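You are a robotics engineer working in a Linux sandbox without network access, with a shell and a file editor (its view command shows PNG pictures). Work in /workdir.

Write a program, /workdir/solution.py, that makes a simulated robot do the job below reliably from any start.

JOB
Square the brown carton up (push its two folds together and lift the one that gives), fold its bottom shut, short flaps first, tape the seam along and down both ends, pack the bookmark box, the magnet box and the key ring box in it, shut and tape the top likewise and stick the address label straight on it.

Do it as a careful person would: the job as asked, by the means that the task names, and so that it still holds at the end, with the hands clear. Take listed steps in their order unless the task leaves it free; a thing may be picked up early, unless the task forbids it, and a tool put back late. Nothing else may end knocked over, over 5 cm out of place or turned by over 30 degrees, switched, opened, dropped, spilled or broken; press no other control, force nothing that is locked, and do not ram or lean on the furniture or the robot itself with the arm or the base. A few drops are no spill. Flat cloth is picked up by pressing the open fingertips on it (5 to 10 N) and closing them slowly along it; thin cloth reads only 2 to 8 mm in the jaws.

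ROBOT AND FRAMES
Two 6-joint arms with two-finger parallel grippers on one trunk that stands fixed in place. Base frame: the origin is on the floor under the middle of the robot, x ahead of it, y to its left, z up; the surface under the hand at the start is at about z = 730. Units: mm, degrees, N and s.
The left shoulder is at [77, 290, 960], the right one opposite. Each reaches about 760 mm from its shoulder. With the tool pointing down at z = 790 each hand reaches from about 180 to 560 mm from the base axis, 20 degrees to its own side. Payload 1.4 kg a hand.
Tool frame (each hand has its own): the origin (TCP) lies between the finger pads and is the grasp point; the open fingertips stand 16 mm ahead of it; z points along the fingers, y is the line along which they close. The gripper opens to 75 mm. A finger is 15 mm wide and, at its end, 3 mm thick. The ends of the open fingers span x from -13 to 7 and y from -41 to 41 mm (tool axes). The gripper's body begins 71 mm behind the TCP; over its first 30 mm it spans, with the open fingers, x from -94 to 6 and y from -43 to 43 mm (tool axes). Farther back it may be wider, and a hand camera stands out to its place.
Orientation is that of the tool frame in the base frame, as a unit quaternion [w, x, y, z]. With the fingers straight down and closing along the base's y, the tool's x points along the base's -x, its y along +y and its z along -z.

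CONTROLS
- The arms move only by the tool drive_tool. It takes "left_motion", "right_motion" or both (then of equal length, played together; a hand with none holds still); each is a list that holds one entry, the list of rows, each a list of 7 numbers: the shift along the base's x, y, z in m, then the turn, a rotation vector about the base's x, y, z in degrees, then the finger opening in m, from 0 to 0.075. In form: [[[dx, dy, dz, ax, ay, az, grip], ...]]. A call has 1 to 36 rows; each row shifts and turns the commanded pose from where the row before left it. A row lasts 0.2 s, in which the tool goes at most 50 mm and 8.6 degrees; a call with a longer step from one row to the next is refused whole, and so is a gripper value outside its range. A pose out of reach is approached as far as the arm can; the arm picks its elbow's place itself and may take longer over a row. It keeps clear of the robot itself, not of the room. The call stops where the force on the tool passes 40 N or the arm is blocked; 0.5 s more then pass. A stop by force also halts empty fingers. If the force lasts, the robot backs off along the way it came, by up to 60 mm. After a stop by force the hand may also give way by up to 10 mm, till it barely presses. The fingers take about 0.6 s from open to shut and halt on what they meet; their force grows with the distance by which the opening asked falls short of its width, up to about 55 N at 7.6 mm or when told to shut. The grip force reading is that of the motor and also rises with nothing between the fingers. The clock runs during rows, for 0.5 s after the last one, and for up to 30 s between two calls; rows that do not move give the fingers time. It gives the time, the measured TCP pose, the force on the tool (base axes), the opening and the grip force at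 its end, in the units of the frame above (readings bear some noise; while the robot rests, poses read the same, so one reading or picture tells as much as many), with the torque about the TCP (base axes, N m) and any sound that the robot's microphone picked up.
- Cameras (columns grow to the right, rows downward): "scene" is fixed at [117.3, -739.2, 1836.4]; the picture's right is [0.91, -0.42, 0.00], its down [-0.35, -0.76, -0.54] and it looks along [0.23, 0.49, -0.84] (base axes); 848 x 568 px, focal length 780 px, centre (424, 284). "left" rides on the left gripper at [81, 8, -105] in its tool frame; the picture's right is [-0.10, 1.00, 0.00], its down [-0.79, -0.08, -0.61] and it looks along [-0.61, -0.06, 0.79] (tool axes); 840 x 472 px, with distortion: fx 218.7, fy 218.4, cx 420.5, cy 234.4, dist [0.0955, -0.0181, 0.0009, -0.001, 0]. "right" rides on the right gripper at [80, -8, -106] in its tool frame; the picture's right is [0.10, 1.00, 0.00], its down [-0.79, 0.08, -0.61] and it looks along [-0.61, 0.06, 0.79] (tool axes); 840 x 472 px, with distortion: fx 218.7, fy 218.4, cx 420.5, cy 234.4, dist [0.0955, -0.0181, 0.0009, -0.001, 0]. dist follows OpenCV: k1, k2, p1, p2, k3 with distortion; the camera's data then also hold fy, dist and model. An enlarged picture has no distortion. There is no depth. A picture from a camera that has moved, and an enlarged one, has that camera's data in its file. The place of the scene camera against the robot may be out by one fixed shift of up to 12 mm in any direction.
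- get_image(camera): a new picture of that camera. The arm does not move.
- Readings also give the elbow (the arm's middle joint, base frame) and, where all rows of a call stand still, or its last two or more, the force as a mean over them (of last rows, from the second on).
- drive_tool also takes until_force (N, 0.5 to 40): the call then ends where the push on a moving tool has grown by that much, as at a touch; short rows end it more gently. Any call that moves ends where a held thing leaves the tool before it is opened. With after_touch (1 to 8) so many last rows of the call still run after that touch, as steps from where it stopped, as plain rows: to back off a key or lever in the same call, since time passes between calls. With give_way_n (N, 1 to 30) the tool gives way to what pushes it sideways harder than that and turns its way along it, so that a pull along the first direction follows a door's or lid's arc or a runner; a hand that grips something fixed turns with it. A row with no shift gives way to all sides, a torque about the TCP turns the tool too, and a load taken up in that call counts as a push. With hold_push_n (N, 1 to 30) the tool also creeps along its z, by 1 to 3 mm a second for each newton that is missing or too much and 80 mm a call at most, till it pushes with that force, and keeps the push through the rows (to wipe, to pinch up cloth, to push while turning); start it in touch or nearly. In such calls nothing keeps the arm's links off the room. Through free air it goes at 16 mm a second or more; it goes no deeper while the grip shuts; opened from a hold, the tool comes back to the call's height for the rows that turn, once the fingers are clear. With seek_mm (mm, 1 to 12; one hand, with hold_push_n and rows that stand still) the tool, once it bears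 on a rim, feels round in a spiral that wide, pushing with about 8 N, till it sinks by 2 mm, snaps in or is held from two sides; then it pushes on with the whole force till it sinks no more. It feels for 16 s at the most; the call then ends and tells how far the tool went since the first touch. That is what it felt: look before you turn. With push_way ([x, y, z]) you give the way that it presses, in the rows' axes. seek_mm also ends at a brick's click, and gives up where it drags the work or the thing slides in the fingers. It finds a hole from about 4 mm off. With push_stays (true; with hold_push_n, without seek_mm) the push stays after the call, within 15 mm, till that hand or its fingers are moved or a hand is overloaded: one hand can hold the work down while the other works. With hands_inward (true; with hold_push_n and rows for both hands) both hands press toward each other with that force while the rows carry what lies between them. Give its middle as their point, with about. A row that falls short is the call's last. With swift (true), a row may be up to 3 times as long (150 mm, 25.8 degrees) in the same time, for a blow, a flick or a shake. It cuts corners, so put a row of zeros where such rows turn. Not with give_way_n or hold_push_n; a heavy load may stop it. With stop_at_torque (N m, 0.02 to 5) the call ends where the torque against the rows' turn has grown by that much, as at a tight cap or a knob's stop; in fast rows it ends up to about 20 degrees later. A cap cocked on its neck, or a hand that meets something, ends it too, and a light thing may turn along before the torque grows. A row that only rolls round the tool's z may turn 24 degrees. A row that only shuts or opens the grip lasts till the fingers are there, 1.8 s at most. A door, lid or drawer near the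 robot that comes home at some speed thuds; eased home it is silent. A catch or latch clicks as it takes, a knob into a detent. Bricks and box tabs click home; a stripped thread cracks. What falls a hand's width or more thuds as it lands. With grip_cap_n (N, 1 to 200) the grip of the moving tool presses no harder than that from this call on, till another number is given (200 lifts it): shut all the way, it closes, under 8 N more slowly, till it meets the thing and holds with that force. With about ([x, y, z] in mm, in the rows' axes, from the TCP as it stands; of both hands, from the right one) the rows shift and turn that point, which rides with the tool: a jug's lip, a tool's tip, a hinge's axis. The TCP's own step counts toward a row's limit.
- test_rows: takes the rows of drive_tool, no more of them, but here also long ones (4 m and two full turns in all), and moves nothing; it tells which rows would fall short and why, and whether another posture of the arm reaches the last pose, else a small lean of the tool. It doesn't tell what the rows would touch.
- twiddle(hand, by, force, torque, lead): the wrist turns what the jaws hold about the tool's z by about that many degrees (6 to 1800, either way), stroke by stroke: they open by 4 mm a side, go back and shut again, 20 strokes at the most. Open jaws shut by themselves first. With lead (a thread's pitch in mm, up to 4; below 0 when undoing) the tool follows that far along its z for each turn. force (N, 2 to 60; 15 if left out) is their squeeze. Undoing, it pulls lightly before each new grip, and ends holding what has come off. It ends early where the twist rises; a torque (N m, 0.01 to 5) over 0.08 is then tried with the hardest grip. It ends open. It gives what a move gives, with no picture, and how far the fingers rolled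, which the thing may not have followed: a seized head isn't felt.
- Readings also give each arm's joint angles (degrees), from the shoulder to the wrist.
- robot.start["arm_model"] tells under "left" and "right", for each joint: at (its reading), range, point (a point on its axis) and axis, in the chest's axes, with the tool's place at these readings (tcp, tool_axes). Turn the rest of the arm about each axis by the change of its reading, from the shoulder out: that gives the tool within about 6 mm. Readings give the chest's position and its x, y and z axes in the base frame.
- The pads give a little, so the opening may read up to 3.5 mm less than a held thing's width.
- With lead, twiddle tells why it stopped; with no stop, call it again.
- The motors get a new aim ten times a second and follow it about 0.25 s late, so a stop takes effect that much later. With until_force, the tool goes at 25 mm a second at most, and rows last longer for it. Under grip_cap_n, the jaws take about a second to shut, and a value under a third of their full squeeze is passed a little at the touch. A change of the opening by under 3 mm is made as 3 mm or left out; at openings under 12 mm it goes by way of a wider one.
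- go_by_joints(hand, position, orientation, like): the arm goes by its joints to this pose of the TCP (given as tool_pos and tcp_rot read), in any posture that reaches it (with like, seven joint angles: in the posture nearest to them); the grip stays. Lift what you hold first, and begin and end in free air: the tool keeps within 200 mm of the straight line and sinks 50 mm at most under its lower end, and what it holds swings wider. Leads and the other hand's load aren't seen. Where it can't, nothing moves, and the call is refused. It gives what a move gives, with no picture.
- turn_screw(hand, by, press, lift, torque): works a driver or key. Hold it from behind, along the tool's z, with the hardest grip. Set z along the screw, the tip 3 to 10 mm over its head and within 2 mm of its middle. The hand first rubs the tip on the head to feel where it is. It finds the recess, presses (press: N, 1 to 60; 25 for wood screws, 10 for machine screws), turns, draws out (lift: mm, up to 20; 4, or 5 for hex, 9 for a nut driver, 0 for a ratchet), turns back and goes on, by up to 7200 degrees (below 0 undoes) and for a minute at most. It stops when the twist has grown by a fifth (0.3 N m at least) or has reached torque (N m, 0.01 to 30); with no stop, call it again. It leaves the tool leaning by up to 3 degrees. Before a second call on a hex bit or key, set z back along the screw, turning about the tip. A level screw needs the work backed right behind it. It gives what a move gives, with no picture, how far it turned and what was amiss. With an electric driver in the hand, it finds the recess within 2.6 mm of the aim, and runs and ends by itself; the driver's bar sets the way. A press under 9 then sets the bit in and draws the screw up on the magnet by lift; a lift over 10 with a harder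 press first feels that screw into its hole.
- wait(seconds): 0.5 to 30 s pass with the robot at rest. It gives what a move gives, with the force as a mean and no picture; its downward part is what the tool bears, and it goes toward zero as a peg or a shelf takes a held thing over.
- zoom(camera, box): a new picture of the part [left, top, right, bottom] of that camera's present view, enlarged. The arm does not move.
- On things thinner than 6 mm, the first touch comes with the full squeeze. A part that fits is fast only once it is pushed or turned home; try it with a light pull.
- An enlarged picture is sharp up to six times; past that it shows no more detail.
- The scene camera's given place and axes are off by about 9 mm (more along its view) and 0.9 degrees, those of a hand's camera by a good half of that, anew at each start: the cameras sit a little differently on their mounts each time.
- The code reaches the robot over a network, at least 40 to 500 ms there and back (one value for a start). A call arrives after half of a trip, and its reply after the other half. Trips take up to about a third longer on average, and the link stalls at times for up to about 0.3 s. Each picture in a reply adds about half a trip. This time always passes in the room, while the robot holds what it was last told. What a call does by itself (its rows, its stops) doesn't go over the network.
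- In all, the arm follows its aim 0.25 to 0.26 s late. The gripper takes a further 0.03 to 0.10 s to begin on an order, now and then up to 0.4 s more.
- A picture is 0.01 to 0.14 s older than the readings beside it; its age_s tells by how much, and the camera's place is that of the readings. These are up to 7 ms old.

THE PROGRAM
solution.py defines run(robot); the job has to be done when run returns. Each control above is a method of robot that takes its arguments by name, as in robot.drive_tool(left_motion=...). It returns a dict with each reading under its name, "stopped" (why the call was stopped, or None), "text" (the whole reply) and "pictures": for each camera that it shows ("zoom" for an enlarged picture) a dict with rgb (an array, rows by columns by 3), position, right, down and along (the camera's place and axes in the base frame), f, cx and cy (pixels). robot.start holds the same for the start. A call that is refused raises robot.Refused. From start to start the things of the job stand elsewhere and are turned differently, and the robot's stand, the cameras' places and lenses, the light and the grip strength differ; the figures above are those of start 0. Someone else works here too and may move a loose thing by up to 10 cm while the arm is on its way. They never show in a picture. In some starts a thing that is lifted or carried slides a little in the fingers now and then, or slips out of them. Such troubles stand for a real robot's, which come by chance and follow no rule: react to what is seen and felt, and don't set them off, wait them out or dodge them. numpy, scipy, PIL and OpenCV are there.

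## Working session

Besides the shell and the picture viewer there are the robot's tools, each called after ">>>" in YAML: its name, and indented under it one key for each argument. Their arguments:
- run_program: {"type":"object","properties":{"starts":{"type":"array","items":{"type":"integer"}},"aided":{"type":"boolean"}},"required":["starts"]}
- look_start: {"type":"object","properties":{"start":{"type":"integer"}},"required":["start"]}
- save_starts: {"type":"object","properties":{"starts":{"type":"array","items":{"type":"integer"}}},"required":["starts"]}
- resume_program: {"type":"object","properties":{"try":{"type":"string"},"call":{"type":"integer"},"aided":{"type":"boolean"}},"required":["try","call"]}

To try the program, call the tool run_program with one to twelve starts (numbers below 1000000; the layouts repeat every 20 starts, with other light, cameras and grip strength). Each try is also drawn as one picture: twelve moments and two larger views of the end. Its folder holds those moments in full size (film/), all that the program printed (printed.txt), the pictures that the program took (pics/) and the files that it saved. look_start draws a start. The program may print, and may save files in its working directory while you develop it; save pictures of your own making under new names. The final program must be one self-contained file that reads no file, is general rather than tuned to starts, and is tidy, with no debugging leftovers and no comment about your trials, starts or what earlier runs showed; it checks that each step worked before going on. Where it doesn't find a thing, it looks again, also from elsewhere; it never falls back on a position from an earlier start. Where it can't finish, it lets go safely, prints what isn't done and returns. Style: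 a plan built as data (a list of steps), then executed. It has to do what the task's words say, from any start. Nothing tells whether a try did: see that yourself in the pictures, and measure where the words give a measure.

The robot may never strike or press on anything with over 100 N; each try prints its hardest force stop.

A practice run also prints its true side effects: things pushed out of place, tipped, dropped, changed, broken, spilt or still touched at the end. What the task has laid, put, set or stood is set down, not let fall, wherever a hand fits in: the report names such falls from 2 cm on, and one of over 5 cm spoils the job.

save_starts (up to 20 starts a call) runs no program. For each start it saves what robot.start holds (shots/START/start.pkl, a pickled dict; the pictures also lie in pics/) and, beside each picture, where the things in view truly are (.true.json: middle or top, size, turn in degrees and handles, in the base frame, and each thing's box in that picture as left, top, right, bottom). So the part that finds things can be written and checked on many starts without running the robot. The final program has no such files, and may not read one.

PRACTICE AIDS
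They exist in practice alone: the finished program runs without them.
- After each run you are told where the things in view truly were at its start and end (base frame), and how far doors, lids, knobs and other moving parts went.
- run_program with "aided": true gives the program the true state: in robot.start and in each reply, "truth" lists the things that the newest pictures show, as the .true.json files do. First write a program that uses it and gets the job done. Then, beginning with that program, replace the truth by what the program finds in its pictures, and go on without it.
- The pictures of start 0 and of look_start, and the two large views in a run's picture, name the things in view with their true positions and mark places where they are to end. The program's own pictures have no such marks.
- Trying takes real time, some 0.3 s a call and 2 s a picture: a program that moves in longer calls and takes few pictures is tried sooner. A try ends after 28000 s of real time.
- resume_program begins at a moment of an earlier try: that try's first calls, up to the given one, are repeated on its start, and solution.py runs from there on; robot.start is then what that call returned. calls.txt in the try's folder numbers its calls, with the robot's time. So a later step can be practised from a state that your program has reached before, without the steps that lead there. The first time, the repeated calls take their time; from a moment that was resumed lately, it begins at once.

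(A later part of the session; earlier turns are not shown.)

```bash
cd /workdir/dev && W=220 ./T 103_start101 15 | head -70
```

```text
== 15 pack the key ring box
  see key p98 m0.83/480 [234,302,774] y-0 err[-9,-88,0] -2.1 
#525 pick_box/m L[212,302,802] F[-1,0,0] g70 
#527 pick_box/m L[214,301,766] F[0,0,2] g70 
#530 pick_box/g L[214,302,765] F[0,0,0] g0 
#531 pick_box/g L[214,302,765] F[1,0,0] g70 
#532 pick_box/m L[214,302,825] F[0,0,-1] g70 
PRINT Trying to pack the key ring box: the key ring box is not between the fingers.
#533 free_hands:3446 
#534 back_off/m L[222,302,922] F[0,0,-1] g70 
  see carton p99 m0.90/2160 [361,-218,783] y7 err[-1,-3,1]~1 sh91 fl[-1,-3,-1,-1] 
  see key p100 m0.77/396 [235,300,774] y-0 err[-9,-100,0] -2.3 
#541 pick_box/m L[213,301,802] F[0,-1,0] g70 
#543 pick_box/m L[215,299,767] F[1,0,1] g70 
#545 pick_box/g L[214,300,765] F[-1,-1,0] g0 
#546 pick_box/g L[214,300,765] F[0,0,0] g70 
#547 pick_box/m L[216,300,823] F[-1,-1,-1] g70 
PRINT Trying to pack the key ring box: the key ring box is not between the fingers.
#548 free_hands:3446 
#549 back_off/m L[224,300,920] F[0,0,-1] g70 
  see carton p101 m0.93/2160 [360,-218,783] y7 err[-1,-3,1]~1 sh91 fl[-1,-3,-1,-1] 
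  see key p102 m0.79/396 [235,297,774] y-1 err[-9,-103,0] -2.6 
#559 pick_box/m L[213,297,802] F[-1,0,0] g70 
#560 pick_box/m L[214,298,765] F[-1,1,1] g70 
#561 pick_box/g L[214,299,765] F[1,1,0] g0 
#562 pick_box/g L[214,299,765] F[0,0,0] g70 
#563 pick_box/m L[215,299,824] F[1,0,0] g70 
PRINT Trying to pack the key ring box: the key ring box is not between the fingers.
#564 free_hands:3446 
#565 back_off/m L[225,300,921] F[-1,0,0] g70 
  see carton p103 m0.91/2192 [361,-218,783] y7 err[-1,-3,1]~1 sh91 fl[-1,-3,-1,-1] 
  see key p104 m0.78/384 [234,297,774] y-0 err[-10,-103,0] -2.4 
#573 pick_box/m L[213,298,803] F[-1,0,0] g70 
#575 pick_box/m L[214,297,765] F[0,0,0] g70 
#576 pick_box/g L[214,297,764] F[0,0,0] g0 
#577 pick_box/g L[214,297,764] F[0,0,1] g71 
#578 pick_box/m L[215,298,822] F[-1,0,0] g71 
PRINT Trying to pack the key ring box: the key ring box is not between the fingers.
#579 free_hands:3446 
#580 back_off/m L[225,298,919] F[-1,0,0] g71 
  see carton p105 m0.90/2144 [360,-217,783] y7 err[-2,-2,1]~0 sh91 fl[-1,-3,-1,-1] 
  see key p106 m0.83/372 [208,296,774] y0 err[-36,-104,0] -1.7 
PRINT About to pack the key ring box: the key ring box has moved.
  see key p107 m0.81/384 [213,299,774] y-1 err[-31,-101,0] -3.0 
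#590 pick_box/m L[188,298,804] F[-1,0,1] g70 
#592 pick_box/m L[191,298,766] F[-1,0,1] g70 
#594 pick_box/g L[190,300,765] F[0,0,0] g0 
#595 pick_box/g L[190,300,765] F[0,-1,1] g70 
#596 pick_box/m L[191,300,822] F[-1,0,-1] g70 
PRINT Trying to pack the key ring box: the key ring box is not between the fingers.
== 15 FAILED call 596 cpu 11
```

```bash
cd /workdir/dev && python3 sf.py 103_start101:98 103_start101:100 103_start101:106; cat ../fin/e_find.py | sed -n 1,175p
```

```text
# ---------------------------------------------------------------- finding things in views

Fit = namedtuple("Fit", "thing match seen")
Fit.__doc__ = "A fitted thing, the share of its visible edges that the views bear out, and their length (mm)."


def edge_samples(thing, spacing=None):
    """For points along the thing's sharp edges: which edge each lies on, and how far along it."""
    edges = np.array(thing.edges())
    counts = np.maximum(1, np.round(np.linalg.norm(edges[:, 1] - edges[:, 0], axis=1) / (spacing or thing.spacing)))
    counts = counts.astype(int) * thing.sharp()
    return np.repeat(np.arange(len(edges)), counts), np.concatenate([(np.arange(n) + 0.5) / max(n, 1) for n in counts])


def edge_points(thing, samples):
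    edges = np.array(thing.edges())[samples[0]] @ thing.rotation.T + thing.centre
    return edges[:, 0] + (edges[:, 1] - edges[:, 0]) * samples[1][:, None], unit(edges[:, 1] - edges[:, 0])


def hidden(eye, points, blocks):
    """Which points lie behind one of the blocks."""
    if not blocks:
        return np.zeros(len(points), bool)
    solids = stacked(blocks)
    start = (eye - solids.centre)[:, None] @ solids.rotation
    way = unit(points - eye) @ solids.rotation + 1e-9
    half = np.maximum(solids.half - 1.5, 0.1)[:, None]
    a, b = (-half - start) / way, (half - start) / way
    entry, leave = np.minimum(a, b).max(-1), np.maximum(a, b).min(-1)
    return ((entry < leave) & (entry > 0) & (entry < np.linalg.norm(points - eye, axis=1) - 2.5)).any(0)


def in_picture(view, points, tangents):
    """Pixels of edge points, the edges' normals there, and pixels per mm along them."""
    pixels = view.pixels(points)
    along = view.pixels(points + tangents) - pixels + 1e-9
    return pixels, unit(along)[:, ::-1] * (1, -1), np.linalg.norm(along, axis=1)


def rough_fits(thing, views, others, spans, keep=4):
    """Tries all poses and shapes within the spans, coarsely. Gives the best few that differ."""
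    def steps(name, step):
        return step * np.arange(-(spans.get(name, 0) // step), spans.get(name, 0) // step + 1)

    size = np.linalg.norm(np.reshape(thing.edges(), (-1, 3)), axis=1).max()
    shifts = np.array([(x, y, 0) for x in steps("x", 7) for y in steps("y", 7)], "f4")
    names = [name for name in spans if name not in ("x", "y")]
    results = []
    for amounts in itertools.product(*(steps(name, min(6, 600 / size) if name == "yaw" else 6) for name in names)):
        shape = thing
        for name, amount in zip(names, amounts):
            shape = shape.varied(name, amount)
        points, tangents = edge_points(shape, edge_samples(shape, 1.6 * shape.spacing))
        screens, score = shape.screens(), np.zeros(len(shifts))
        for view in views:
            plain = ~hidden(view.centre, points, screens + (others if len(shifts) < 200 else []))
            normals = in_picture(view, points[plain], tangents[plain])[1]
            directions = np.round(np.degrees(np.arctan2(normals[:, 1], normals[:, 0])) / 22.5).astype(int) % 8
            moved = points[plain].astype("f4") + shifts[:, None]
            pixels = view.pixels(moved)
            shown = view.shows(moved, pixels)
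            cell = np.where(shown[..., None], pixels / 2 + 0.5, 0).astype(int)
            score += ((view.edge_maps[directions, cell[..., 1], cell[..., 0]].astype("f4") - 0.4) * shown).sum(1)
        results += [(score[i], replace(shape, centre=shape.centre + shifts[i])) for i in np.argsort(-score)[:12]]
    chosen, samples = [], edge_samples(thing, 4 * thing.spacing)
    for _, shape in sorted(results, key=lambda result: -result[0]):
        points = edge_points(shape, samples)[0]
        if all(np.linalg.norm(points - other, axis=1).max() > 17 for _, other in chosen):
            chosen.append((shape, points))
            if len(chosen) == keep:
                break
    return [shape for shape, _ in chosen]


def edge_offsets(view, pixels, normals, reach):
    """How far along its normal the best edge lies from each pixel, and how strong that is."""
    offsets = np.arange(-reach - 0.5, reach + 0.51, 0.5)
    grid = (pixels[:, None] + offsets[:, None] * normals[:, None]).astype("f4")
    sideways_ = (1.5 * normals[:, None, ::-1] * (1, -1)).astype("f4")
    slopes = (sum(cv2.remap(image, grid + k * sideways_, None, cv2.INTER_LINEAR) / 3 for k in (-1, 0, 1))
              for image in view.slopes)
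    strength = edge_strength(*slopes, normals[:, None, :1], normals[:, None, 1:])
    peaks = (strength[:, 1:-1] >= strength[:, :-2]) & (strength[:, 1:-1] >= strength[:, 2:])
    strength = strength[:, 1:-1] * peaks
    pick = (strength * np.exp(-(offsets[1:-1] / reach) ** 2 / 2)).argmax(1)
    return offsets[1:-1][pick], strength[np.arange(len(pick)), pick]


def refine(thing, views, others, names, reaches=(7, 6, 5, 4, 3, 3, 2.5, 2, 2)):
    """Draws the thing's edges onto those in the views, by varying the named values."""
    match = seen = 0
    for reach in reaches:
        samples = edge_samples(thing)
        points, tangents = edge_points(thing, samples)
        moved = [edge_points(thing.varied(name, 0.1), samples)[0] for name in names]
        screens, rows, found = thing.screens() + others, [], []
        for view in views:
            pixels, normals, scale = in_picture(view, points, tangents)
            use = view.shows(points, pixels) & (scale > 0.15) & ~hidden(view.centre, points, screens)
            if use.any():
                slopes = [((view.pixels(p[use]) - pixels[use]) * normals[use]).sum(1) / 0.1 for p in moved]
                rows.append(np.reshape(slopes, (len(names), use.sum())).T)
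                found.append(edge_offsets(view, pixels[use], normals[use], reach))
        if not rows:
            return Fit(thing, 0, 0)
        rows, (offset, strength) = np.vstack(rows), np.hstack(found)
        change = np.zeros(len(names))
        for _ in range(4):
            weight = strength ** 2 / (1 + ((offset - rows @ change) / (0.4 * reach)) ** 2)
            change = np.linalg.solve(rows.T @ (rows * weight[:, None]) + 0.05 * np.eye(len(names)), rows.T @ (weight * offset))
        for name, amount in zip(names, change):
            thing = thing.varied(name, amount)
        match, seen = float(np.mean(np.minimum(strength / 0.45, 1) ** 2)), len(offset) * thing.spacing
    return Fit(thing, match, seen)


def worth(fit):
    return (fit.match - 0.3) * fit.seen if fit.seen else -math.inf


def locate(thing, views, others, spans, free=()):
    """The best fit of a thing within the spans; the values named in free are only refined."""
    names = list(dict.fromkeys([*spans, *free]))
    fits = [refine(rough, views, others, names) for rough in rough_fits(thing, views, others, spans)]
    return max(fits, key=worth)


def colours_from_above(views, sheet):
    """Each view's colours on a level sheet, and where it looks down on that steeply enough."""
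    points = sheet_points(sheet)
    for view in views:
        colours, valid = view.sample(view.colours(), points)
        valid &= unit(view.centre - points)[..., 2] > 0.5
        valid &= ~hidden(view.centre, points.reshape(-1, 3), ROBOT_BODY).reshape(valid.shape)
        yield view, colours, valid


def table_tints(views):
    """For each camera: how it renders the colour of the table."""
    sheet, tints = from_above(TABLE_Z, 10, 520, 310, 150, -650), {}
    for hand in HANDS:
        colours = np.vstack([c[valid] for view, c, valid in colours_from_above(views, sheet) if view.hand == hand])
        tints[hand] = np.median(colours[colours[:, 0] > np.median(colours[:, 0])], 0)
    return tints


def coloured(hue):
    """A test for one colour, given as its difference from the table's."""
    def likeness(colours):
        return np.clip(2 - 2.5 * np.linalg.norm(colours[..., 1:] - hue, axis=-1) / norm(hue), 0, 1)
    return likeness


def white_on_dark(colours):
    return np.clip(colours[..., 0] + 0.6, -0.7, 0.7) * coloured(vec(-0.14, -0.26))(colours)


def spot(views, tints, z, likeness, shapes, yaws, near=None, step=3):
    """Where shapes (outline and weight, the later ones on top) best cover a colour, seen from above."""
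    sheet = from_above(z, step, left=560)
    total = count = 0
    for view, colours, valid in colours_from_above(views, sheet):
        total, count = total + likeness(colours - tints[view.hand]) * valid, count + valid
    image, points = (total / np.maximum(count, 1)).astype("f4"), sheet_points(sheet)
    allowed = True if near is None else np.linalg.norm(points[..., :2] - near[:2], axis=-1) < 170
    radius = int(max(np.linalg.norm(np.array(outline)[:, 0, :2], axis=1).max() for outline, _ in shapes) / step) + 2

    def answer(yaw):
        kernel = np.zeros((2 * radius + 1,) * 2, "f4")
        for outline, weight in shapes:
            corners = radius - (np.array(outline)[:, 0] @ rz(yaw).T)[:, 1::-1] / step
            cv2.fillPoly(kernel, [np.round(corners * 8).astype("i4")], weight, shift=3)
        cover = cv2.filter2D(image, -1, kernel / kernel[kernel > 0].sum(), borderType=cv2.BORDER_CONSTANT) * allowed
```

View /workdir/w/a.png

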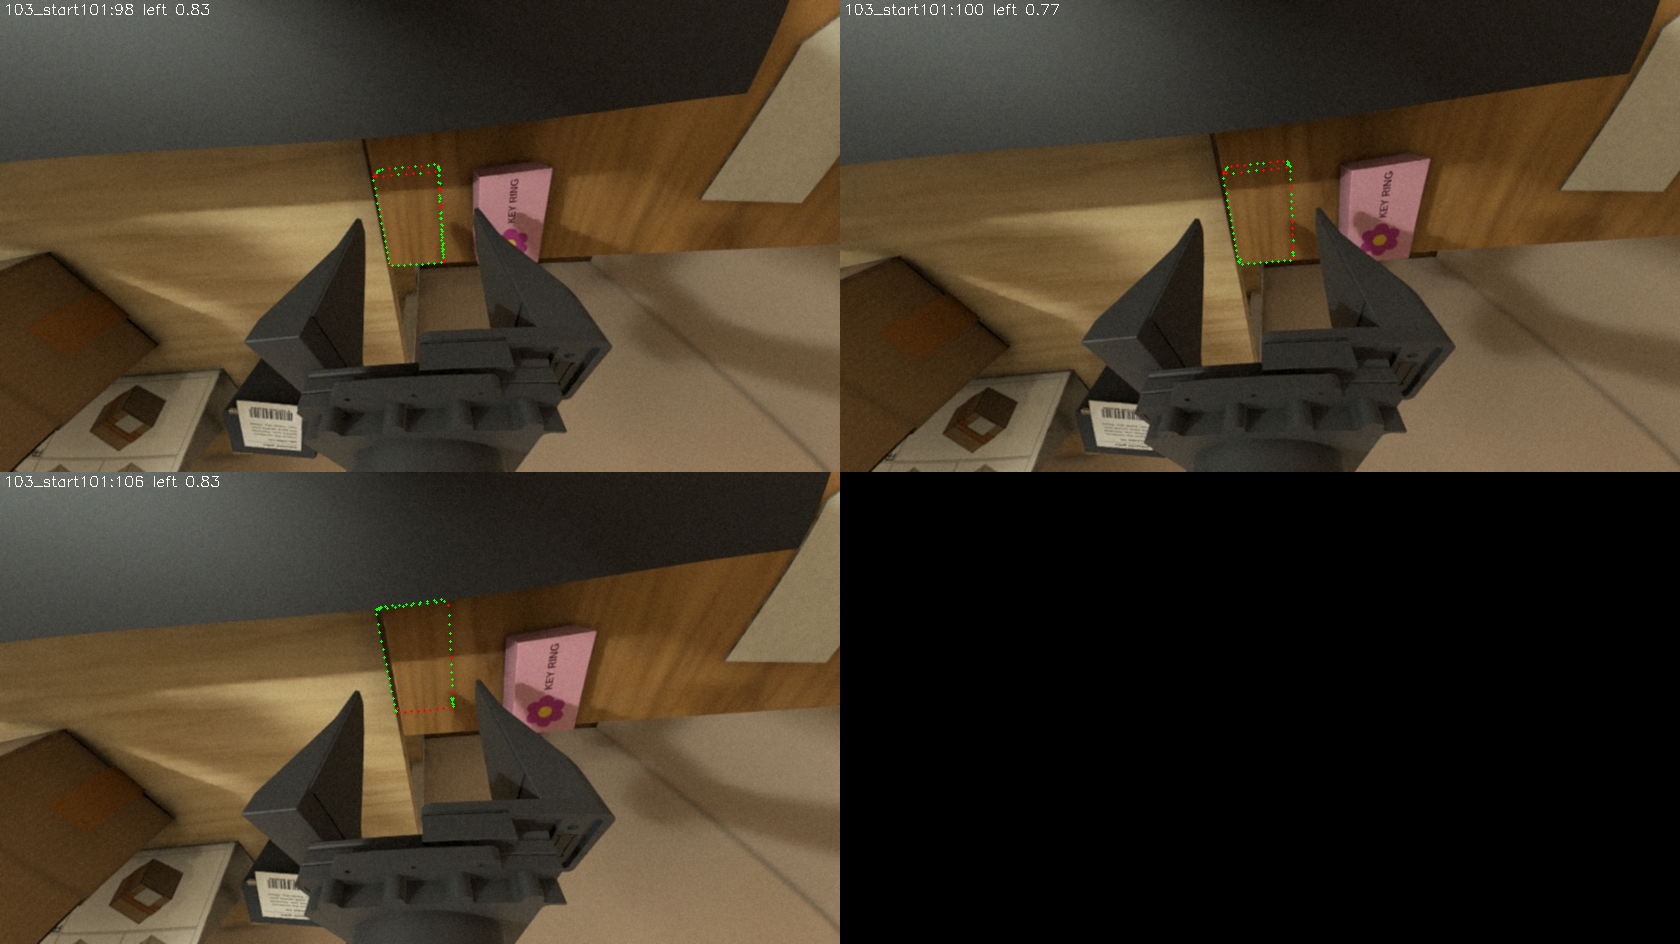

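```bash
cd /workdir/dev && sed -n 175,280p ../fin/e_find.py; grep -n "class Box" -B12 -A45 ../fin/d_things.py; cat off.py
```

```text
        cover = cv2.filter2D(image, -1, kernel / kernel[kernel > 0].sum(), borderType=cv2.BORDER_CONSTANT) * allowed
        return float(cover.max()), points.reshape(-1, 3)[cover.argmax()], yaw

    return max(map(answer, yaws), key=lambda result: result[0])


BOXES = {"bookmark box": ((160, 42, 24), vec(-0.34, -0.05)),
         "magnet box": ((110, 55, 32), vec(-0.06, 0.17)),
         "key ring box": ((85, 52, 28), vec(0.18, -0.37))}
TEAL = vec(-0.8, -0.25)
NEARBY = {"x": 7, "y": 7, "yaw": 6}


def find_box(name, views, tints, others, near=None, floor=TABLE_Z):
    size, hue = BOXES[name]
    shapes = [(rectangle(0, 0, size[0] / 2 + 12, size[1] / 2 + 12, 0), -0.5), (rectangle(0, 0, size[0] / 2, size[1] / 2, 0), 1)]
    cover, place, yaw = spot(views, tints, floor + 0.7 * size[2], coloured(hue), shapes, range(-90, 90, 15), near)
    box = Box(at_height(place, floor + size[2] / 2), rz(yaw), size)
    return locate(box, views, others, {"x": 21, "y": 21, "yaw": 90}) if cover > 0.2 else Fit(box, 0, 0)


def find_fallen_box(box, views, others):
    """Looks round a poor fit for the box on its side, on top of something, or propped against it."""
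    fits = []
    for width, height in itertools.permutations(box.size[1:]):
        flat = Box(at_height(box.centre, box.floor + height / 2), rz(box.yaw), (box.size[0], width, height))
        fits.append(locate(flat, views, others, {"x": 21, "y": 21, "yaw": 18}))
        for rise, pitch, roll in ((12, 0, 0), (28, 0, 0), (20, 17, 0), (20, -17, 0), (12, 0, 30), (12, 0, -30)):
            guess = flat.varied("z", rise).varied("pitch", pitch).varied("roll", roll)
            fit = locate(guess, views, others, {"x": 28, "y": 28, "yaw": 18}, ("z", "pitch", "roll"))
            if fit.thing.floor > flat.floor + 6:
                fits.append(fit._replace(match=fit.match - 0.04))
    return max(fits, key=worth)


def find_gun(views, tints, others):
    """Looks for the gun on either of its sides, and standing on the rim of its roll."""
    fits = []
    for over, side, height in ((FACE_UP, 1, 50), (FACE_DOWN, -1, 42)):
        hub = GUN_HUB[0], side * GUN_HUB[1]
        shapes = [(circle(*hub, 50, 0), -1), (circle(*hub, 36, 0), 1), (rectangle(-88, -17 * side, 64, 13, 0), 1)]
        shapes += [(loop(*(vec(x, -y, 0) for x, y in GUN_PLATE)), -0.5)] * (over == FACE_DOWN)
        cover, place, yaw = spot(views, tints, TABLE_Z + height, coloured(TEAL), shapes, range(-180, 180, 5))
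        gun = resting_gun(place, yaw, over)
        fits.append(locate(gun, views, others, {"x": 21, "y": 21, "yaw": 18}) if cover > 0.08 else Fit(gun, 0, 0))
    if max(fit.match for fit in fits) < 0.7:
        fits += [locate(resting_gun(fit.thing.centre, fit.thing.yaw, ON_RIM), views, others, {"x": 49, "y": 49, "yaw": 36})
                 for fit in fits if fit.seen]
    return max(fits, key=worth)


def find_feeder(views, tints, others, near=None):
    shapes = [(rectangle(25, 0, 59, 60, 0), -1.5), (rectangle(0, 0, *LABEL_HALF, 0), 1)]
    cover, place, yaw = spot(views, tints, TABLE_Z + 75, white_on_dark, shapes, range(-80, 81, 5), near)
    feeder = Feeder(place, rz(yaw))
    return locate(feeder, views, others, NEARBY) if cover > 0.2 else Fit(feeder, 0, 0)


def find_leaflet(views, face):
    """Fits the leaflet's outline, starting from points on its face."""
    middle = np.median(face, 0)
    normal = np.linalg.svd(face - face.mean(0), full_matrices=False)[2][2]
    rotation = rz(wrap(heading(normal), 0, 180))
    foot = middle - rotation @ ry(30)[:, 2] * (middle[2] - TABLE_Z) / cos_sin(30)[0]
    options = [Leaflet(foot + rotation @ (0, shift, 0), rotation) for shift in range(-140, 141, 8)]
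    fits = [refine(leaflet, views, ROBOT_BODY, (), (4,)) for leaflet in options]
    return refine(max(fits, key=lambda fit: fit.match).thing, views, ROBOT_BODY, ("x", "y", "z", "yaw"))


def find_table(views, others):
    return locate(Table(vec(200, 270, TABLE_Z), np.eye(3)), views, others, {"x": 160, "y": 140}, ["yaw"])


def likely_shapes(carton):
    """What may have become of the carton when it was left to itself."""
    if not carton.upright:
        return [carton] if carton.under > 45 else [carton.sheared(shear) for shear in (FLAT_SHEAR, 14, 30, 46, 62, 80)]
    loose = carton.sprung()
    shapes = [carton] + [loose] * (loose.flaps != carton.flaps)
    if carton.under < 45 and carton.flap("far") < 25:
        shapes += [replace(loose, shear=shear).placed(carton.centre, carton.yaw + (carton.shear - shear) / 2)
                   for shear in (52, 64, 76, 88, 102) if abs(shear - carton.shear) > 6]
    return shapes


def find_carton(guesses, views, others):
    """Looks widely round the guesses, whatever the carton's shear and flaps may have become."""
    fits = [locate(shape, views, others, {"x": 112, "y": 112, "yaw": 30}, ["shear"]) for guess in guesses for shape in likely_shapes(guess)]
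    carton = max(fits, key=worth).thing
    if carton.upright and not carton.taped:
        for side in ("near", "far", *HANDS):
            if side not in HANDS or carton.flap("far") < 25:
                carton = locate(carton.folded(**{side: 42}), views, others, {side: 48}).thing
        fits.append(locate(carton, views, others, {**NEARBY, "shear": 12}, SIDES))
    return max(fits, key=worth)


def find_flat_carton(views, others):
    carton = Carton(vec(400, -240, 0), ry(-90), FLAT_SHEAR).resting()
    return locate(carton, views, others, {"x": 170, "y": 190, "yaw": 50})
155-        return rectangle(0, 0, *LABEL_HALF, 0)
156-
157-
158-@dataclass(frozen=True)
159-class Feeder(Label):
160-    """The label feeder. Its origin is the middle of the label, which sticks out toward -x."""
161-
162-    def parts(self):
163-        return [spanning((-30, -60, -75), (84, 60, -3)), spanning((-57, -38, -3), (-30, 38, 0))]
164-
165-
166-@dataclass(frozen=True)
167:class Box(Thing):
168-    size: tuple = ()
169-    weight = 0.7
170-
171-    @property
172-    def floor(self):
173-        return self.centre[2] - self.size[2] / 2
174-
175-    def laid(self, table, spot, yaw):
176-        return Box(at_height(spot, table.level(spot) + self.size[2] / 2), rz(yaw), self.size)
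177-
178-    def propped(self, table):
179-        return self.floor > table.level(self.centre) + 6 or self.rotation[2, 2] < 0.99
180-
181-    def facing(self, yaw):
182-        """The same box, with that end as its front which points more nearly that way."""
183-        return self.varied("turn", 180 * (abs(wrap(self.yaw - yaw)) > 90))
184-
185-    def parts(self):
186-        return [block((0, 0, 0), np.eye(3), vec(*self.size) / 2)]
187-
188-    def edges(self):
189-        length, width, height = vec(*self.size) / 2
190-        return cuboid(0, 0, length, width, -height, height)
191-
192-
193-@dataclass(frozen=True)
194-class Gun(Thing):
195-    """The tape gun as it lies on its side, with x toward its nose."""
196-    over: int = 0  # how far it is turned about its length from the side on which it can be taken for taping
197-    spacing, weight, balance = 9, 4.6, (20, -10, 0)
198-
199-    @property
200-    def yaw(self):
201-        return heading(self.rotation[:, 0])
202-
203-    @cached_property
204-    def bulk(self):
205-        return np.column_stack([GUN_BALLS[:, :3] @ self.rotation.T + self.centre, GUN_BALLS[:, 3]])
206-
207-    def parts(self):
208-        roll = [block(GUN_HUB, rz(turn), (52, 22, 29)) for turn in (0, 45, 90, 135)]
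209-        return roll + [block((-88.5, -17, 0), np.eye(3), (64.5, 11, 19)), block((118, -36, 0), rz(-35), (44, 16, 29)),
210-                       spanning((-36, -34, -29), (0, 24, -27))]
211-
212-    def screens(self):
"""offline access to the final modules and to recorded runs"""
import sys,os,glob,types,json,pickle
os.makedirs('/tmp/off',exist_ok=True); os.chdir('/tmp/off')
_src=''.join(open(f).read() for f in sorted(glob.glob('/workdir/fin/[a-z]_*.py')))+open('/workdir/dev/hook.py').read()
mod=types.ModuleType('solution'); sys.modules['solution']=mod; exec(compile(_src,'/tmp/off/solution.py','exec'),mod.__dict__); open('/tmp/off/solution.py','w').write(_src)
globals().update({k:v for k,v in mod.__dict__.items() if not k.startswith('__')})
mod.Fixed=namedtuple('Fixed','solids'); mod.SPY[:]=[None]; mod._log=sys.stdout
def rundir(r): return sorted(glob.glob(f'/workdir/runs/{r}' if '_' in r else f'/workdir/runs/{r}*'))[0] if r else sorted(glob.glob('/workdir/runs/*'),key=os.path.getmtime)[-1]
def obj(r,name): return undump(open(glob.glob(f'{rundir(r)}/{name}*')[0],'rb').read())
def metas(r):
    f=open(rundir(r)+'/views.pkl','rb'); o=[]
    while True:
        try: o.append(pickle.load(f))
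        except EOFError: return o
def views_of(r,rig=None,pick=None):
    fs=[f for f in sorted(glob.glob(rundir(r)+'/pics/*.png'),key=lambda f:int(os.path.basename(f).split('_')[0])) if not os.path.basename(f).startswith('000')]
    M=metas(r); o=[]; fs=fs[len(fs)-M[-1]['number']:] if len(fs)>M[-1]['number'] and False else fs
    for k,m in enumerate(M):
        if pick is not None and k not in pick and k-len(M) not in pick: continue
        v=View.__new__(View); v.__dict__.update(m); v.file=fs[m['number']-1]; assert v.hand in v.file,(v.file,v.hand); v.rgb=cv2.imread(v.file)[...,::-1].copy()
        if rig: v.place(rig)
        o.append(v)
    return o
def save(im,n='a'): cv2.imwrite(f'/workdir/w/{n}.png',np.ascontiguousarray(im[...,::-1]))
def tile(ims,cols):
    ims=list(ims)+[np.zeros_like(ims[0])]*(-len(ims)%cols); return np.vstack([np.hstack(ims[i:i+cols]) for i in range(0,len(ims),cols)])
def true_things(s):
    T={}
    for f in glob.glob(f'/workdir/shots/{s%20}/pics/*.true.json'):
        for t in json.load(open(f))['things']: T[t['name']]=t
    return T

def shots(run,pics):
    """the views with these picture numbers, placed"""
    job=undump(open(sorted(glob.glob(rundir(run)+'/state*'))[0],'rb').read())
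    return views_of(run,job.rig,[k for k,m in enumerate(metas(run)) if m['number'] in pics])
def drawn(v,things,col=(255,0,0),im=None):
    im=v.rgb.copy() if im is None else im
    for t in things:
        for a,b in t.edges():
            P=np.linspace(t.at(*a),t.at(*b),8); px=v.pixels(P)
            if (((P-v.centre)@v.rotation)[:,2]>5).all(): cv2.polylines(im,[np.round(px*8).astype('i4')],False,col,1,cv2.LINE_AA,3)
    return im
```

```bash
cd /workdir/dev && cat sf.py; grep -n "def accept" -A22 hook.py; grep -n "def sample" -B1 -A12 ../fin/c_sight.py; grep -n "def colours" -A10 ../fin/c_sight.py; grep -n "def shows" -A14 ../fin/c_sight.py; ls /workdir/runs | tail -70 | tr '\n' ' '; df -h /workdir | tail -1
```

```text
"""sf.py RUN:PIC[:N] ... : a fit's edge samples over its last N views; green = borne out"""
from off import *
ims=[]
for a in sys.argv[1:]:
    r,p,*n=a.split(':'); p=int(p); d=obj(r,f'fit{p:03d}'); t=d['fit'].thing
    others=ROBOT_BODY+[b for k,o in d['things'].items() if k not in (d['name'],'table','unknown') for b in o.blocks()]
    for v in shots(r,range(p-int((n or [1])[0])+1,p+1)):
        P,T=edge_points(t,edge_samples(t,6)); px,nm,sc=in_picture(v,P,T); use=v.shows(P,px)&(sc>.15)&~hidden(v.centre,P,t.screens()+others)
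        im=v.rgb.copy()
        if use.any():
            for q,s in zip(px[use],edge_offsets(v,px[use],nm[use],2)[1]): cv2.circle(im,tuple(np.round(q).astype(int).tolist()),1,(0,255,0) if s>.33 else (255,0,0),-1)
        cv2.putText(im,f'{a} {v.hand} {d["fit"].match:.2f}',(3,14),0,.5,(255,255,255)); ims.append(im)
save(tile(ims,2))
84-
85:    def sample(self, image, points):
86-        """An image of this view at a grid of points, and where that is valid."""
87-        pixels = self.pixels(points).astype("f4")
88-        values = cv2.remap(image, pixels[..., 0], pixels[..., 1], cv2.INTER_CUBIC, borderMode=cv2.BORDER_REPLICATE)
89-        return values, self.shows(points, pixels)
90-
91-
92-Sheet = namedtuple("Sheet", "origin across down size")
93-Sheet.__doc__ = "A plane seen as an image: the place of its first pixel, a pixel's two steps, width and height."
94-
95-
96-def sheet_points(sheet, pixels=None):
97-    if pixels is None:
41:    def colours(self):
42-        """Logarithms of brightness, of red over green and of green over blue."""
43-        red, green, blue = cv2.split(np.log(self.rgb.astype("f4") + 8))
44-        return cv2.merge([cv2.GaussianBlur(layer, (0, 0), blur)
45-                          for layer, blur in (((red + green + blue) / 3, 0.9), (red - green, 1.4), (green - blue, 1.4))])
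46-
47-    @cached_property
48-    def slopes(self):
49-        layers = self.colours() * np.float32((1, 2.5, 1.5))
50-        return [cv2.Sobel(layers, -1, *order, scale=SLOPE_SCALE / 8).astype("i2") for order in ((1, 0), (0, 1))]
51-
77:    def shows(self, points, pixels=None):
78-        """Which points are in the picture, with no arm before them."""
79-        pixels = self.pixels(points) if pixels is None else pixels
80-        size = self.rgb.shape[1::-1]
81-        inside = ((pixels > 4) & (pixels < np.subtract(size, 5))).all(-1)
82-        cell = np.where(inside[..., None], pixels / 4, 0).astype(int)
83-        return inside & (self.free_range[cell[..., 1], cell[..., 0]] > np.linalg.norm(points - self.centre, axis=-1))
84-
85-    def sample(self, image, points):
86-        """An image of this view at a grid of points, and where that is valid."""
87-        pixels = self.pixels(points).astype("f4")
88-        values = cv2.remap(image, pixels[..., 0], pixels[..., 1], cv2.INTER_CUBIC, borderMode=cv2.BORDER_REPLICATE)
89-        return values, self.shows(points, pixels)
90-
91-
092_start29 092_start4 092_start5 093_start11 094_start11 094_start18 094_start29 094_start3 094_start4 094_start5 095_start18 095_start4 095_start5 096_start24 096_start25 096_start39 097_start20 097_start21 097_start22 097_start25 097_start27 097_start30 097_start33 097_start39 098_start23 098_start24 098_start26 098_start28 098_start29 098_start31 098_start32 098_start34 099_start0 099_start1 099_start15 099_start16 099_start17 099_start2 099_start5 099_start7 100_start41 100_start47 100_start49 100_start53 100_start55 100_start56 100_start57 100_start58 101_start60 101_start62 101_start64 101_start67 101_start68 101_start75 102_start80 102_start82 102_start83 102_start84 102_start85 102_start86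 102_start88 102_start95 103_start101 103_start103 103_start109 103_start118 103_start84 103_start85 103_start86 103_start88 /dev/vda        252G  6.7G   75G   9% /
```

```bash
cd /workdir/dev && grep -n "_accept" -B3 -A16 hook.py | head -60; cat > /tmp/col.py <<'E'
import sys; sys.path.insert(0,'/workdir/dev')
from off import *
import builtins,re
def share(box,hue,views,tints,others):
    l,w,h=vec(*box.size)/2
    points=np.array([[box.at(x*l,y*w,h) for x in np.linspace(-.85,.85,12)] for y in np.linspace(-.7,.7,5)])
    got=[]
    for v in views:
        c,valid=v.sample(v.colours(),points)
        valid&=~hidden(v.centre,points.reshape(-1,3),others).reshape(valid.shape)
        got+=list(coloured(hue)(c[valid]-tints[v.hand]))
    return (np.mean(got) if got else -1),len(got)
out=[]
for r in sorted(os.listdir('/workdir/runs')):
    if not r[:3] in ('097','098','100','102','103'): continue
    st=sorted(glob.glob(f'/workdir/runs/{r}/state*'))
    if not st: continue
    job=undump(open(st[0],'rb').read()); M=metas(r)
    L={int(m.group(1)):l.strip() for l in open(f'/workdir/runs/{r}/log.txt') if (m:=re.match(r'\s*see (?:book|magn|key)\S* p(\d+)',l))}
    for f in sorted(glob.glob(f'/workdir/runs/{r}/fit*')):
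        p=int(re.search(r'fit(\d+)',f).group(1)); d=undump(open(f,'rb').read())
        if d['name'] not in BOXES or d['fit'].match<0.6 or p<28: continue
        V=views_of(r,job.rig,[k for k,m in enumerate(M) if m['number']==p])
        others=ROBOT_BODY+[b for k,o in d['things'].items() if k not in (d['name'],'table','unknown') for b in o.blocks()]
        s,n=share(d['fit'].thing,BOXES[d['name']][1],V,job.tints,others); out.append((s,n,r,p,L.get(p,'')))
out.sort()
builtins.print(len(out),np.percentile([o[0] for o in out],[5,10,25,50,90]).round(2))
for o in out[:45]: builtins.print('%.2f'%o[0],*o[1:])
E
python3 /tmp/col.py
```

```text
76-        log(f'  load {name.split()[0]} p{SPY[0] and SPY[0].pics} shift{(b.at(*p) - a.at(*p)).round(1).tolist()} turn{turn_of(a.rotation.T @ b.rotation).round(1).tolist()}', truth_error(name, b.carried(arm.here()), T))
77-Job.sight_load = _sl
78-def spy(robot): SPY[:] = [Spy(robot)]; return SPY[0]
79:_accept = Job.accept
80-def truth_error(name, thing, T):
81-    try:
82-        if name == CARTON:
83-            W = np.array([T[n + ' wall']['centre'] for n in ('left', 'right', 'back') if n + ' wall' in T], float)
84-            M = np.array([thing.at(*thing.wall(s)[0]) for s in SIDES]); E = M[cdist(W, M).argmin(1)] - W
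85-            return f'err{E.mean(0).round().astype(int).tolist()}~{np.abs(E - E.mean(0)).max():.0f} sh{thing.shear:.0f} fl{np.round(thing.flaps).astype(int).tolist()}'
86-        t = T[{GUN: 'teal tape gun', FEEDER: 'address label', LABEL: 'address label'}.get(name, name)]
87-        return f'err{(thing.centre - t["centre"]).round().astype(int).tolist()} {wrap(thing.yaw - t["yaw"], 0, 90):.1f}'
88-    except Exception as e: return '?'
89-def _acc(self, name, fit, *a):
90:    ok = _accept(self, name, fit, *a); t = fit.thing
91-    log(f'  see {name.split()[0]} p{SPY[0].pics} m{fit.match:.2f}/{fit.seen} {t.centre.round().astype(int).tolist()} y{t.yaw:.0f} {truth_error(name, t, SPY[0].truth)}'.replace(', ', ','), '' if ok else 'REJECTED')
92-    if not globals().get('DRY'): dump(dict(name=name, fit=fit, things=self.things, pics=SPY[0].pics, models={h: self.rig[h].model for h in HANDS}), f'fit{SPY[0].pics:03d}.pkl') if SPY[0].pics > 25 or RESUME else None
93-    return ok
94-Job.accept = _acc
95-RESUME = globals().get('RESUME'); STOP = globals().get('STOP', 999); TRIES = globals().get('DEV_TRIES', TRIES)
96-def print(*a): log('PRINT', *a)
97-_attempt, _run, _Job = attempt, run, Job
98-def attempt(job, step):
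99-    if job.rig.heard: log('HEARD', *job.rig.heard); job.rig.heard.clear()
100-    k = [id(s) for s in PLAN].index(id(step)); first = RESUME[0] if RESUME else 0
101-    if k < first or k > STOP: return True
102-    t = time.process_time(); log(f'== {k} {step.words}')
103-    try: ok = _attempt(job, step)
104-    except Exception: log(traceback.format_exc()[-900:]); raise
105-    log(f'== {k} {"done" if ok else "FAILED"} call {SPY[0].n + (RESUME[2] if RESUME else 0)} cpu {time.process_time() - t:.0f}')
106-    if ok: dump(job, f'state{k + 1:02d}_{SPY[0].n + (RESUME[2] if RESUME else 0)}.pkl')
584 [0.5 0.6 0.7 0.8 0.9]
0.00 12 102_start80 113 see key p113 m0.81/252 [391,-139,749] y108 err[-23,-16,-2] 1.1
0.00 22 102_start80 106 see magnet p106 m0.95/228 [413,-194,750] y-72 err[-34,30,-3] -0.0 REJECTED
0.00 60 103_start101 98 see key p98 m0.83/480 [234,302,774] y-0 err[-9,-88,0] -2.1
0.00 60 103_start101 100 see key p100 m0.77/396 [235,300,774] y-0 err[-9,-100,0] -2.3
0.00 60 103_start101 102 see key p102 m0.79/396 [235,297,774] y-1 err[-9,-103,0] -2.6
0.00 60 103_start101 104 see key p104 m0.78/384 [234,297,774] y-0 err[-10,-103,0] -2.4
0.00 60 103_start101 106 see key p106 m0.83/372 [208,296,774] y0 err[-36,-104,0] -1.7
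0.00 60 103_start101 107 see key p107 m0.81/384 [213,299,774] y-1 err[-31,-101,0] -3.0
0.00 60 103_start103 94 see key p94 m0.65/456 [202,301,774] y0 err[-86,-47,0] -1.6
0.01 60 103_start103 95 see key p95 m0.83/372 [204,301,774] y-1 err[-84,-47,0] -2.7
0.15 60 102_start86 49 see magnet p49 m0.61/528 [439,28,746] y-78 err[23,-33,0] -17.2 REJECTED
0.32 60 102_start86 52 see magnet p52 m0.65/1500 [414,62,746] y-61 err[-2,1,0] -0.3 REJECTED
0.39 60 102_start80 101 see magnet p101 m1.00/480 [292,260,746] y-0 err[-3,2,0] 0.5
0.44 60 103_start101 94 see magnet p94 m0.99/504 [351,2,746] y0 err[1,-1,0] 0.2
0.47 60 103_start85 91 see magnet p91 m0.98/504 [280,2,746] y60 err[-2,3,0] 0.4
0.47 30 102_start86 48 see bookmark p48 m0.70/540 [411,98,742] y-68 err[24,-25,-28] 16.8
0.47 60 100_start47 81 see magnet p81 m1.00/480 [289,305,746] y0 err[-3,-1,0] 0.1
0.48 60 098_start26 90 see magnet p90 m0.98/504 [353,0,746] y0 err[0,0,0] 0.2
0.48 60 103_start88 93 see magnet p93 m0.98/492 [294,306,746] y0 err[2,-1,0] 0.2
0.48 60 100_start57 90 see magnet p90 m1.00/504 [355,1,746] y0 err[5,0,0] 0.4
0.48 60 100_start41 105 see magnet p105 m1.00/504 [351,20,746] y-0 err[0,-1,0] -0.0
0.49 60 100_start56 35 see magnet p35 m0.98/504 [243,265,776] y1 err[-1,-1,0] 0.5
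0.49 60 100_start41 104 see magnet p104 m0.98/504 [351,18,746] y-0 err[0,-3,0] -0.3
0.49 60 100_start56 88 see magnet p88 m1.00/480 [242,264,776] y0 err[-2,-2,0] 0.3
0.50 60 102_start86 51 see magnet p51 m0.64/1044 [413,61,746] y-59 err[-3,0,0] 2.1 REJECTED
0.50 60 100_start53 91 see magnet p91 m1.00/504 [351,2,746] y-0 err[1,-2,0] -0.1
0.51 60 103_start118 88 see magnet p88 m0.97/444 [431,173,746] y0 err[-1,2,0] 0.3
0.52 60 102_start84 30 see magnet p30 m0.95/528 [442,45,746] y68 err[-1,1,0] 0.7
0.52 60 098_start34 84 see magnet p84 m0.98/504 [492,170,746] y30 err[-1,1,0] -0.2
0.52 60 102_start82 84 see magnet p84 m1.00/504 [353,0,746] y-1 err[4,-3,0] -0.8
0.52 60 103_start118 29 see magnet p29 m1.00/492 [433,172,746] y0 err[1,1,0] 0.0
0.53 60 098_start32 86 see magnet p86 m0.98/504 [354,21,746] y-0 err[0,3,0] -0.1
0.54 60 102_start88 102 see magnet p102 m1.00/492 [296,305,746] y0 err[2,-2,0] 0.3
0.54 60 102_start83 89 see magnet p89 m0.98/504 [349,-1,746] y0 err[-1,-2,0] 0.1
0.54 60 097_start25 100 see magnet p100 m0.98/504 [325,20,746] y25 err[-1,3,0] 0.3
0.54 60 098_start34 28 see magnet p28 m0.88/516 [517,-4,746] y-35 err[-2,1,0] -0.3
0.55 60 100_start56 29 see magnet p29 m0.95/624 [585,-142,746] y-72 err[-1,3,0] 0.3
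0.55 60 102_start95 89 see magnet p89 m1.00/504 [355,-1,746] y0 err[2,-2,0] -0.9
0.55 60 098_start28 87 see magnet p87 m0.95/504 [352,1,746] y25 err[-3,-3,0] -0.1
0.55 51 102_start86 53 see magnet p53 m0.69/1860 [413,61,746] y-61 err[-3,0,0] -0.4
0.55 60 100_start57 93 see magnet p93 m0.94/624 [446,-228,753] y-75 err[5,-1,0] 0.6
0.55 60 100_start53 94 see magnet p94 m0.92/624 [444,-244,753] y-76 err[0,-5,0] -0.2
0.55 60 102_start88 104 see magnet p104 m0.98/492 [351,0,746] y-1 err[2,-3,0] -0.5
0.56 60 102_start83 88 see magnet p88 m0.98/504 [433,218,746] y-0 err[0,-1,0] -0.4
0.56 60 102_start83 29 see magnet p29 m1.00/492 [432,217,746] y-0 err[-1,-2,0] -0.4
```

```bash
cd /workdir/dev && python3 - <<'E'
from ed import sub
sub('e','''def find_fallen_box(''','''def lacks_colour(box, hue, views, tints, others):
    """Whether the views show the top of a fitted box in another colour than its own."""
    length, width, height = vec(*box.size) / 2
    points = np.array([[box.at(x * length, y * width, height) for x in np.linspace(-0.85, 0.85, 12)] for y in np.linspace(-0.7, 0.7, 5)])
    likeness = []
    for view in views:
        colours, valid = view.sample(view.colours(), points)
        valid &= ~hidden(view.centre, points.reshape(-1, 3), others).reshape(valid.shape)
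        likeness += list(coloured(hue)(colours[valid] - tints[view.hand]))
    return len(likeness) > 5 and np.mean(likeness) < 0.13


def find_fallen_box(''')
sub('f','''    def search(self, name, views):''','''    def locate(self, name, views, spans, free):
        """Looks for a thing close to its last place. The edges of other things may look like a box's, but not their colour."""
        fit = locate(self.things[name], views, self.screens(name), {**NEARBY, **(spans or {})}, free)
        mistaken = name in BOXES and lacks_colour(fit.thing, BOXES[name][1], views, self.tints, self.screens(name))
        return fit._replace(match=0) if mistaken else fit

    def search(self, name, views):''')
sub('f','''self.accept(name, locate(self.things[name], views, self.screens(name), {**NEARBY, **(spans or {})}, free), doubt):''','''self.accept(name, self.locate(name, views, spans, free), doubt):''')
sub('f','''        fit = locate(self.things[name], views, self.screens(name), {**NEARBY, **(spans or {})}, free)
        if fit.match < 0.8:
            wider = locate(self.things[name], views, self.screens(name), {**(spans or {}), "x": 28, "y": 28, "yaw": 12}, free)''','''        fit = self.locate(name, views, spans, free)
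        if fit.match < 0.8:
            wider = self.locate(name, views, {**(spans or {}), "x": 28, "y": 28, "yaw": 12}, free)''')
sub('g','''        rig.move({hand: aim.up(60)})
        job.find(name, hand)
        raise Trouble(f"the fingers met''','''        rig.move({hand: aim.up(60)})
        job.lost[name] = hand
        raise Trouble(f"the fingers met''')
sub('g','''        rig.move({hand: aim.up(60)})
        raise Trouble(f"the {name} is not between''','''        rig.move({hand: aim.up(60)})
        job.lost[name] = hand
        raise Trouble(f"the {name} is not between''')
sub('g','''        rig.move(near, clear)
        raise Trouble("the fingers met something beside the tape''','''        rig.move(near, clear)
        job.lost[GUN] = RIGHT
        raise Trouble("the fingers met something beside the tape''')
sub('g','''        rig.move(near, clear)
        raise Trouble("the tape gun's handle is not''','''        rig.move(near, clear)
        job.lost[GUN] = RIGHT
        raise Trouble("the tape gun's handle is not''')
sub('f','''# for each thing that has slipped out and is not yet found, the hand that had it''','''# for each thing that a hand has lost or missed, that hand''')
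E
grep -n "lost" ../fin/*.py; W=200 ./T 103_start103 15 | head -30; W=200 ./T 103_start85 15 | grep -v "^#.*\(pick_box\|set_down\|lower_into\)" | head -60
```

```text
../fin/f_job.py:44:        self.lost = {}  # for each thing that a hand has lost or missed, that hand
../fin/f_job.py:167:        doubts = (1 if name in self.lost else 0.14, 0.08, 0.04)  # one view can't tell how a fallen thing lies
../fin/g_clear.py:40:        job.lost[name] = hand
../fin/g_clear.py:47:        job.lost[name] = hand
../fin/g_clear.py:266:        job.lost[GUN] = RIGHT
../fin/g_clear.py:273:        job.lost[GUN] = RIGHT
../fin/z_plan.py:55:            job.lost[load.name] = hand
../fin/z_plan.py:61:    for name, hand in list(job.lost.items()):
../fin/z_plan.py:63:        del job.lost[name]
../fin/z_plan.py:100:    job.holding, job.lost = False, {}
== 15 pack the key ring box
  see key p94 m0.65/456 [202,301,774] y0 err[-86,-47,0] -1.6 
PRINT About to pack the key ring box: the key ring box has moved.
  see key p95 m0.83/372 [204,301,774] y-1 err[-84,-47,0] -2.7 
#522 pick_box/m L[212,302,800] F[0,0,1] g70 
#525 pick_box/m L[213,302,775] F[0,0,0] g70  >>  8: the force on the tool changed by as much as was asked
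#526 pick_box/m L[216,302,827] F[0,0,-2] g70 
  see key p96 m0.72/228 [195,298,774] y-11 err[-92,-50,0] -12.6 REJECTED
  see key p96 m1.00/480 [288,345,774] y2 err[1,-3,0] -0.4 
PRINT Trying to pack the key ring box: the fingers met something beside the key ring box.
#529 free_hands:3446 
#530 back_off/m L[174,297,1019] F[1,0,-2] g75 
  see carton p97 m0.86/2128 [396,-193,783] y17 err[-2,0,1]~0 sh92 fl[-2,-1,0,-2] 
  see key p98 m0.84/384 [284,346,774] y1 err[-3,-2,0] -0.6 
#537 pick_box/m L[279,346,802] F[-1,0,1] g70 
#538 pick_box/m L[279,347,766] F[0,-1,0] g70 
#541 pick_box/g L[279,346,766] F[0,1,0] g51 
#542 lift_off/m L[278,347,819] F[1,1,0] g51 
#543 move_box/t L[362,181,810] F[-1,0,0] g51 
#544 move_box/t L[346,0,793] F[-2,1,0] g51 
#545 set_down/m L[344,0,751] F[1,1,1] g51 
#546 set_down/m L[344,-1,743] F[-1,1,-1] g51 
#547 set_down/m L[345,-2,739] F[0,2,3] g51 
#548 set_down/g L[344,-1,734] F[0,1,0] g70 
#549 set_down/m L[345,-2,811] F[0,0,0] g70 
#550 move_box/g L[345,-2,812] F[0,-1,0] g75 
  see key p99 m0.94/372 [350,0,744] y20 err[-4,-2,0] 0.3 
  see key p100 m1.00/396 [353,0,744] y20 err[-1,-2,0] -0.0 
#555 pick_box/m R[318,-12,776] F[0,0,0] g70 
#557 pick_box/m R[322,-12,740] F[-1,0,0] g70 
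== 15 pack the key ring box
  see key p95 m0.57/384 [249,145,744] y-8 err[13,-5,0] -0.1 REJECTED
  see key p96 m0.25/468 [276,117,744] y-2 err[68,-52,0] 6.4 REJECTED
  see key p96 m1.00/228 [205,169,744] y-9 err[-3,0,0] -0.9 REJECTED
  see key p97 m0.27/936 [285,130,744] y-10 err[77,-39,0] -1.8 REJECTED
  see key p97 m0.98/660 [204,169,744] y-8 err[-4,0,0] -0.2 
PRINT About to pack the key ring box: the key ring box has moved.
  see key p98 m0.94/420 [204,170,744] y-8 err[-4,1,0] -0.1 
#563 lift_off/m L[210,196,793] F[0,0,-1] g41  >>  8: the held thing left the tool
PRINT Trying to pack the key ring box:  8: the held thing left the tool.
#564 free_hands:3446 
#565 back_off/m L[226,184,885] F[1,0,0] g17 
  see key p99 m0.00/0 [280,338,744] y60 err[72,154,0] -20.0 REJECTED
  see key p100 m0.79/468 [203,184,744] y-9 err[-5,0,0] 1.4 
  see carton p101 m0.79/2512 [366,-192,783] y17 err[-1,0,1]~2 sh92 fl[71,0,91,0] 
PRINT Trying to pack the key ring box: the key ring box can't be taken where it lies.
#574 free_hands:3446 
#575 back_off/m R[299,-218,1085] F[-1,-1,0] g75 
  see carton p102 m0.83/2384 [367,-191,783] y17 err[0,1,1]~2 sh91 fl[25,-2,-1,1] 
  see key p103 m1.00/384 [204,186,744] y-9 err[-4,2,0] 0.9 
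#583 slide_free/m L[203,185,780] F[0,-1,0] g0 
#585 slide_free/f L[204,185,761] F[1,0,1] g0  >>  7: the force on the tool changed by as much as was asked
#586 slide_free/m L[228,160,760] F[-2,2,4] g0 
#587 slide_free/m L[230,159,793] F[-1,-1,0] g0 
  see key p104 m0.84/300 [229,160,744] y-10 err[-2,-1,0] -0.4 
  see key p105 m1.00/444 [227,162,744] y-10 err[-4,1,0] 0.2 
#597 lift_off/m L[235,158,796] F[1,0,-2] g54 
#598 move_box/t L[266,112,877] F[0,0,-1] g54 
#599 move_box/t L[305,57,791] F[-1,1,0] g54 
#605 move_box/g L[307,56,822] F[0,-2,0] g75 
  see key p106 m1.00/360 [316,59,744] y-141 err[-2,3,0] -0.0 
  see key p107 m1.00/408 [317,59,744] y39 err[-1,3,0] -0.1 
#617 lift_off/m R[291,13,792] F[-1,0,-2] g51 
  see carton p108 m0.87/1408 [363,-182,783] y15 err[-4,11,1]~2 sh91 fl[29,13,-2,1] 
  load key p109 shift[0.1, 0.4, 1.5] turn[-0.0, -0.5, -0.2] err[-1, 4, -2] -0.2
  see key p110 m1.00/480 [388,-116,748] y106 err[-1,4,-3] 0.6 
== 15 done call 629 cpu 22
```

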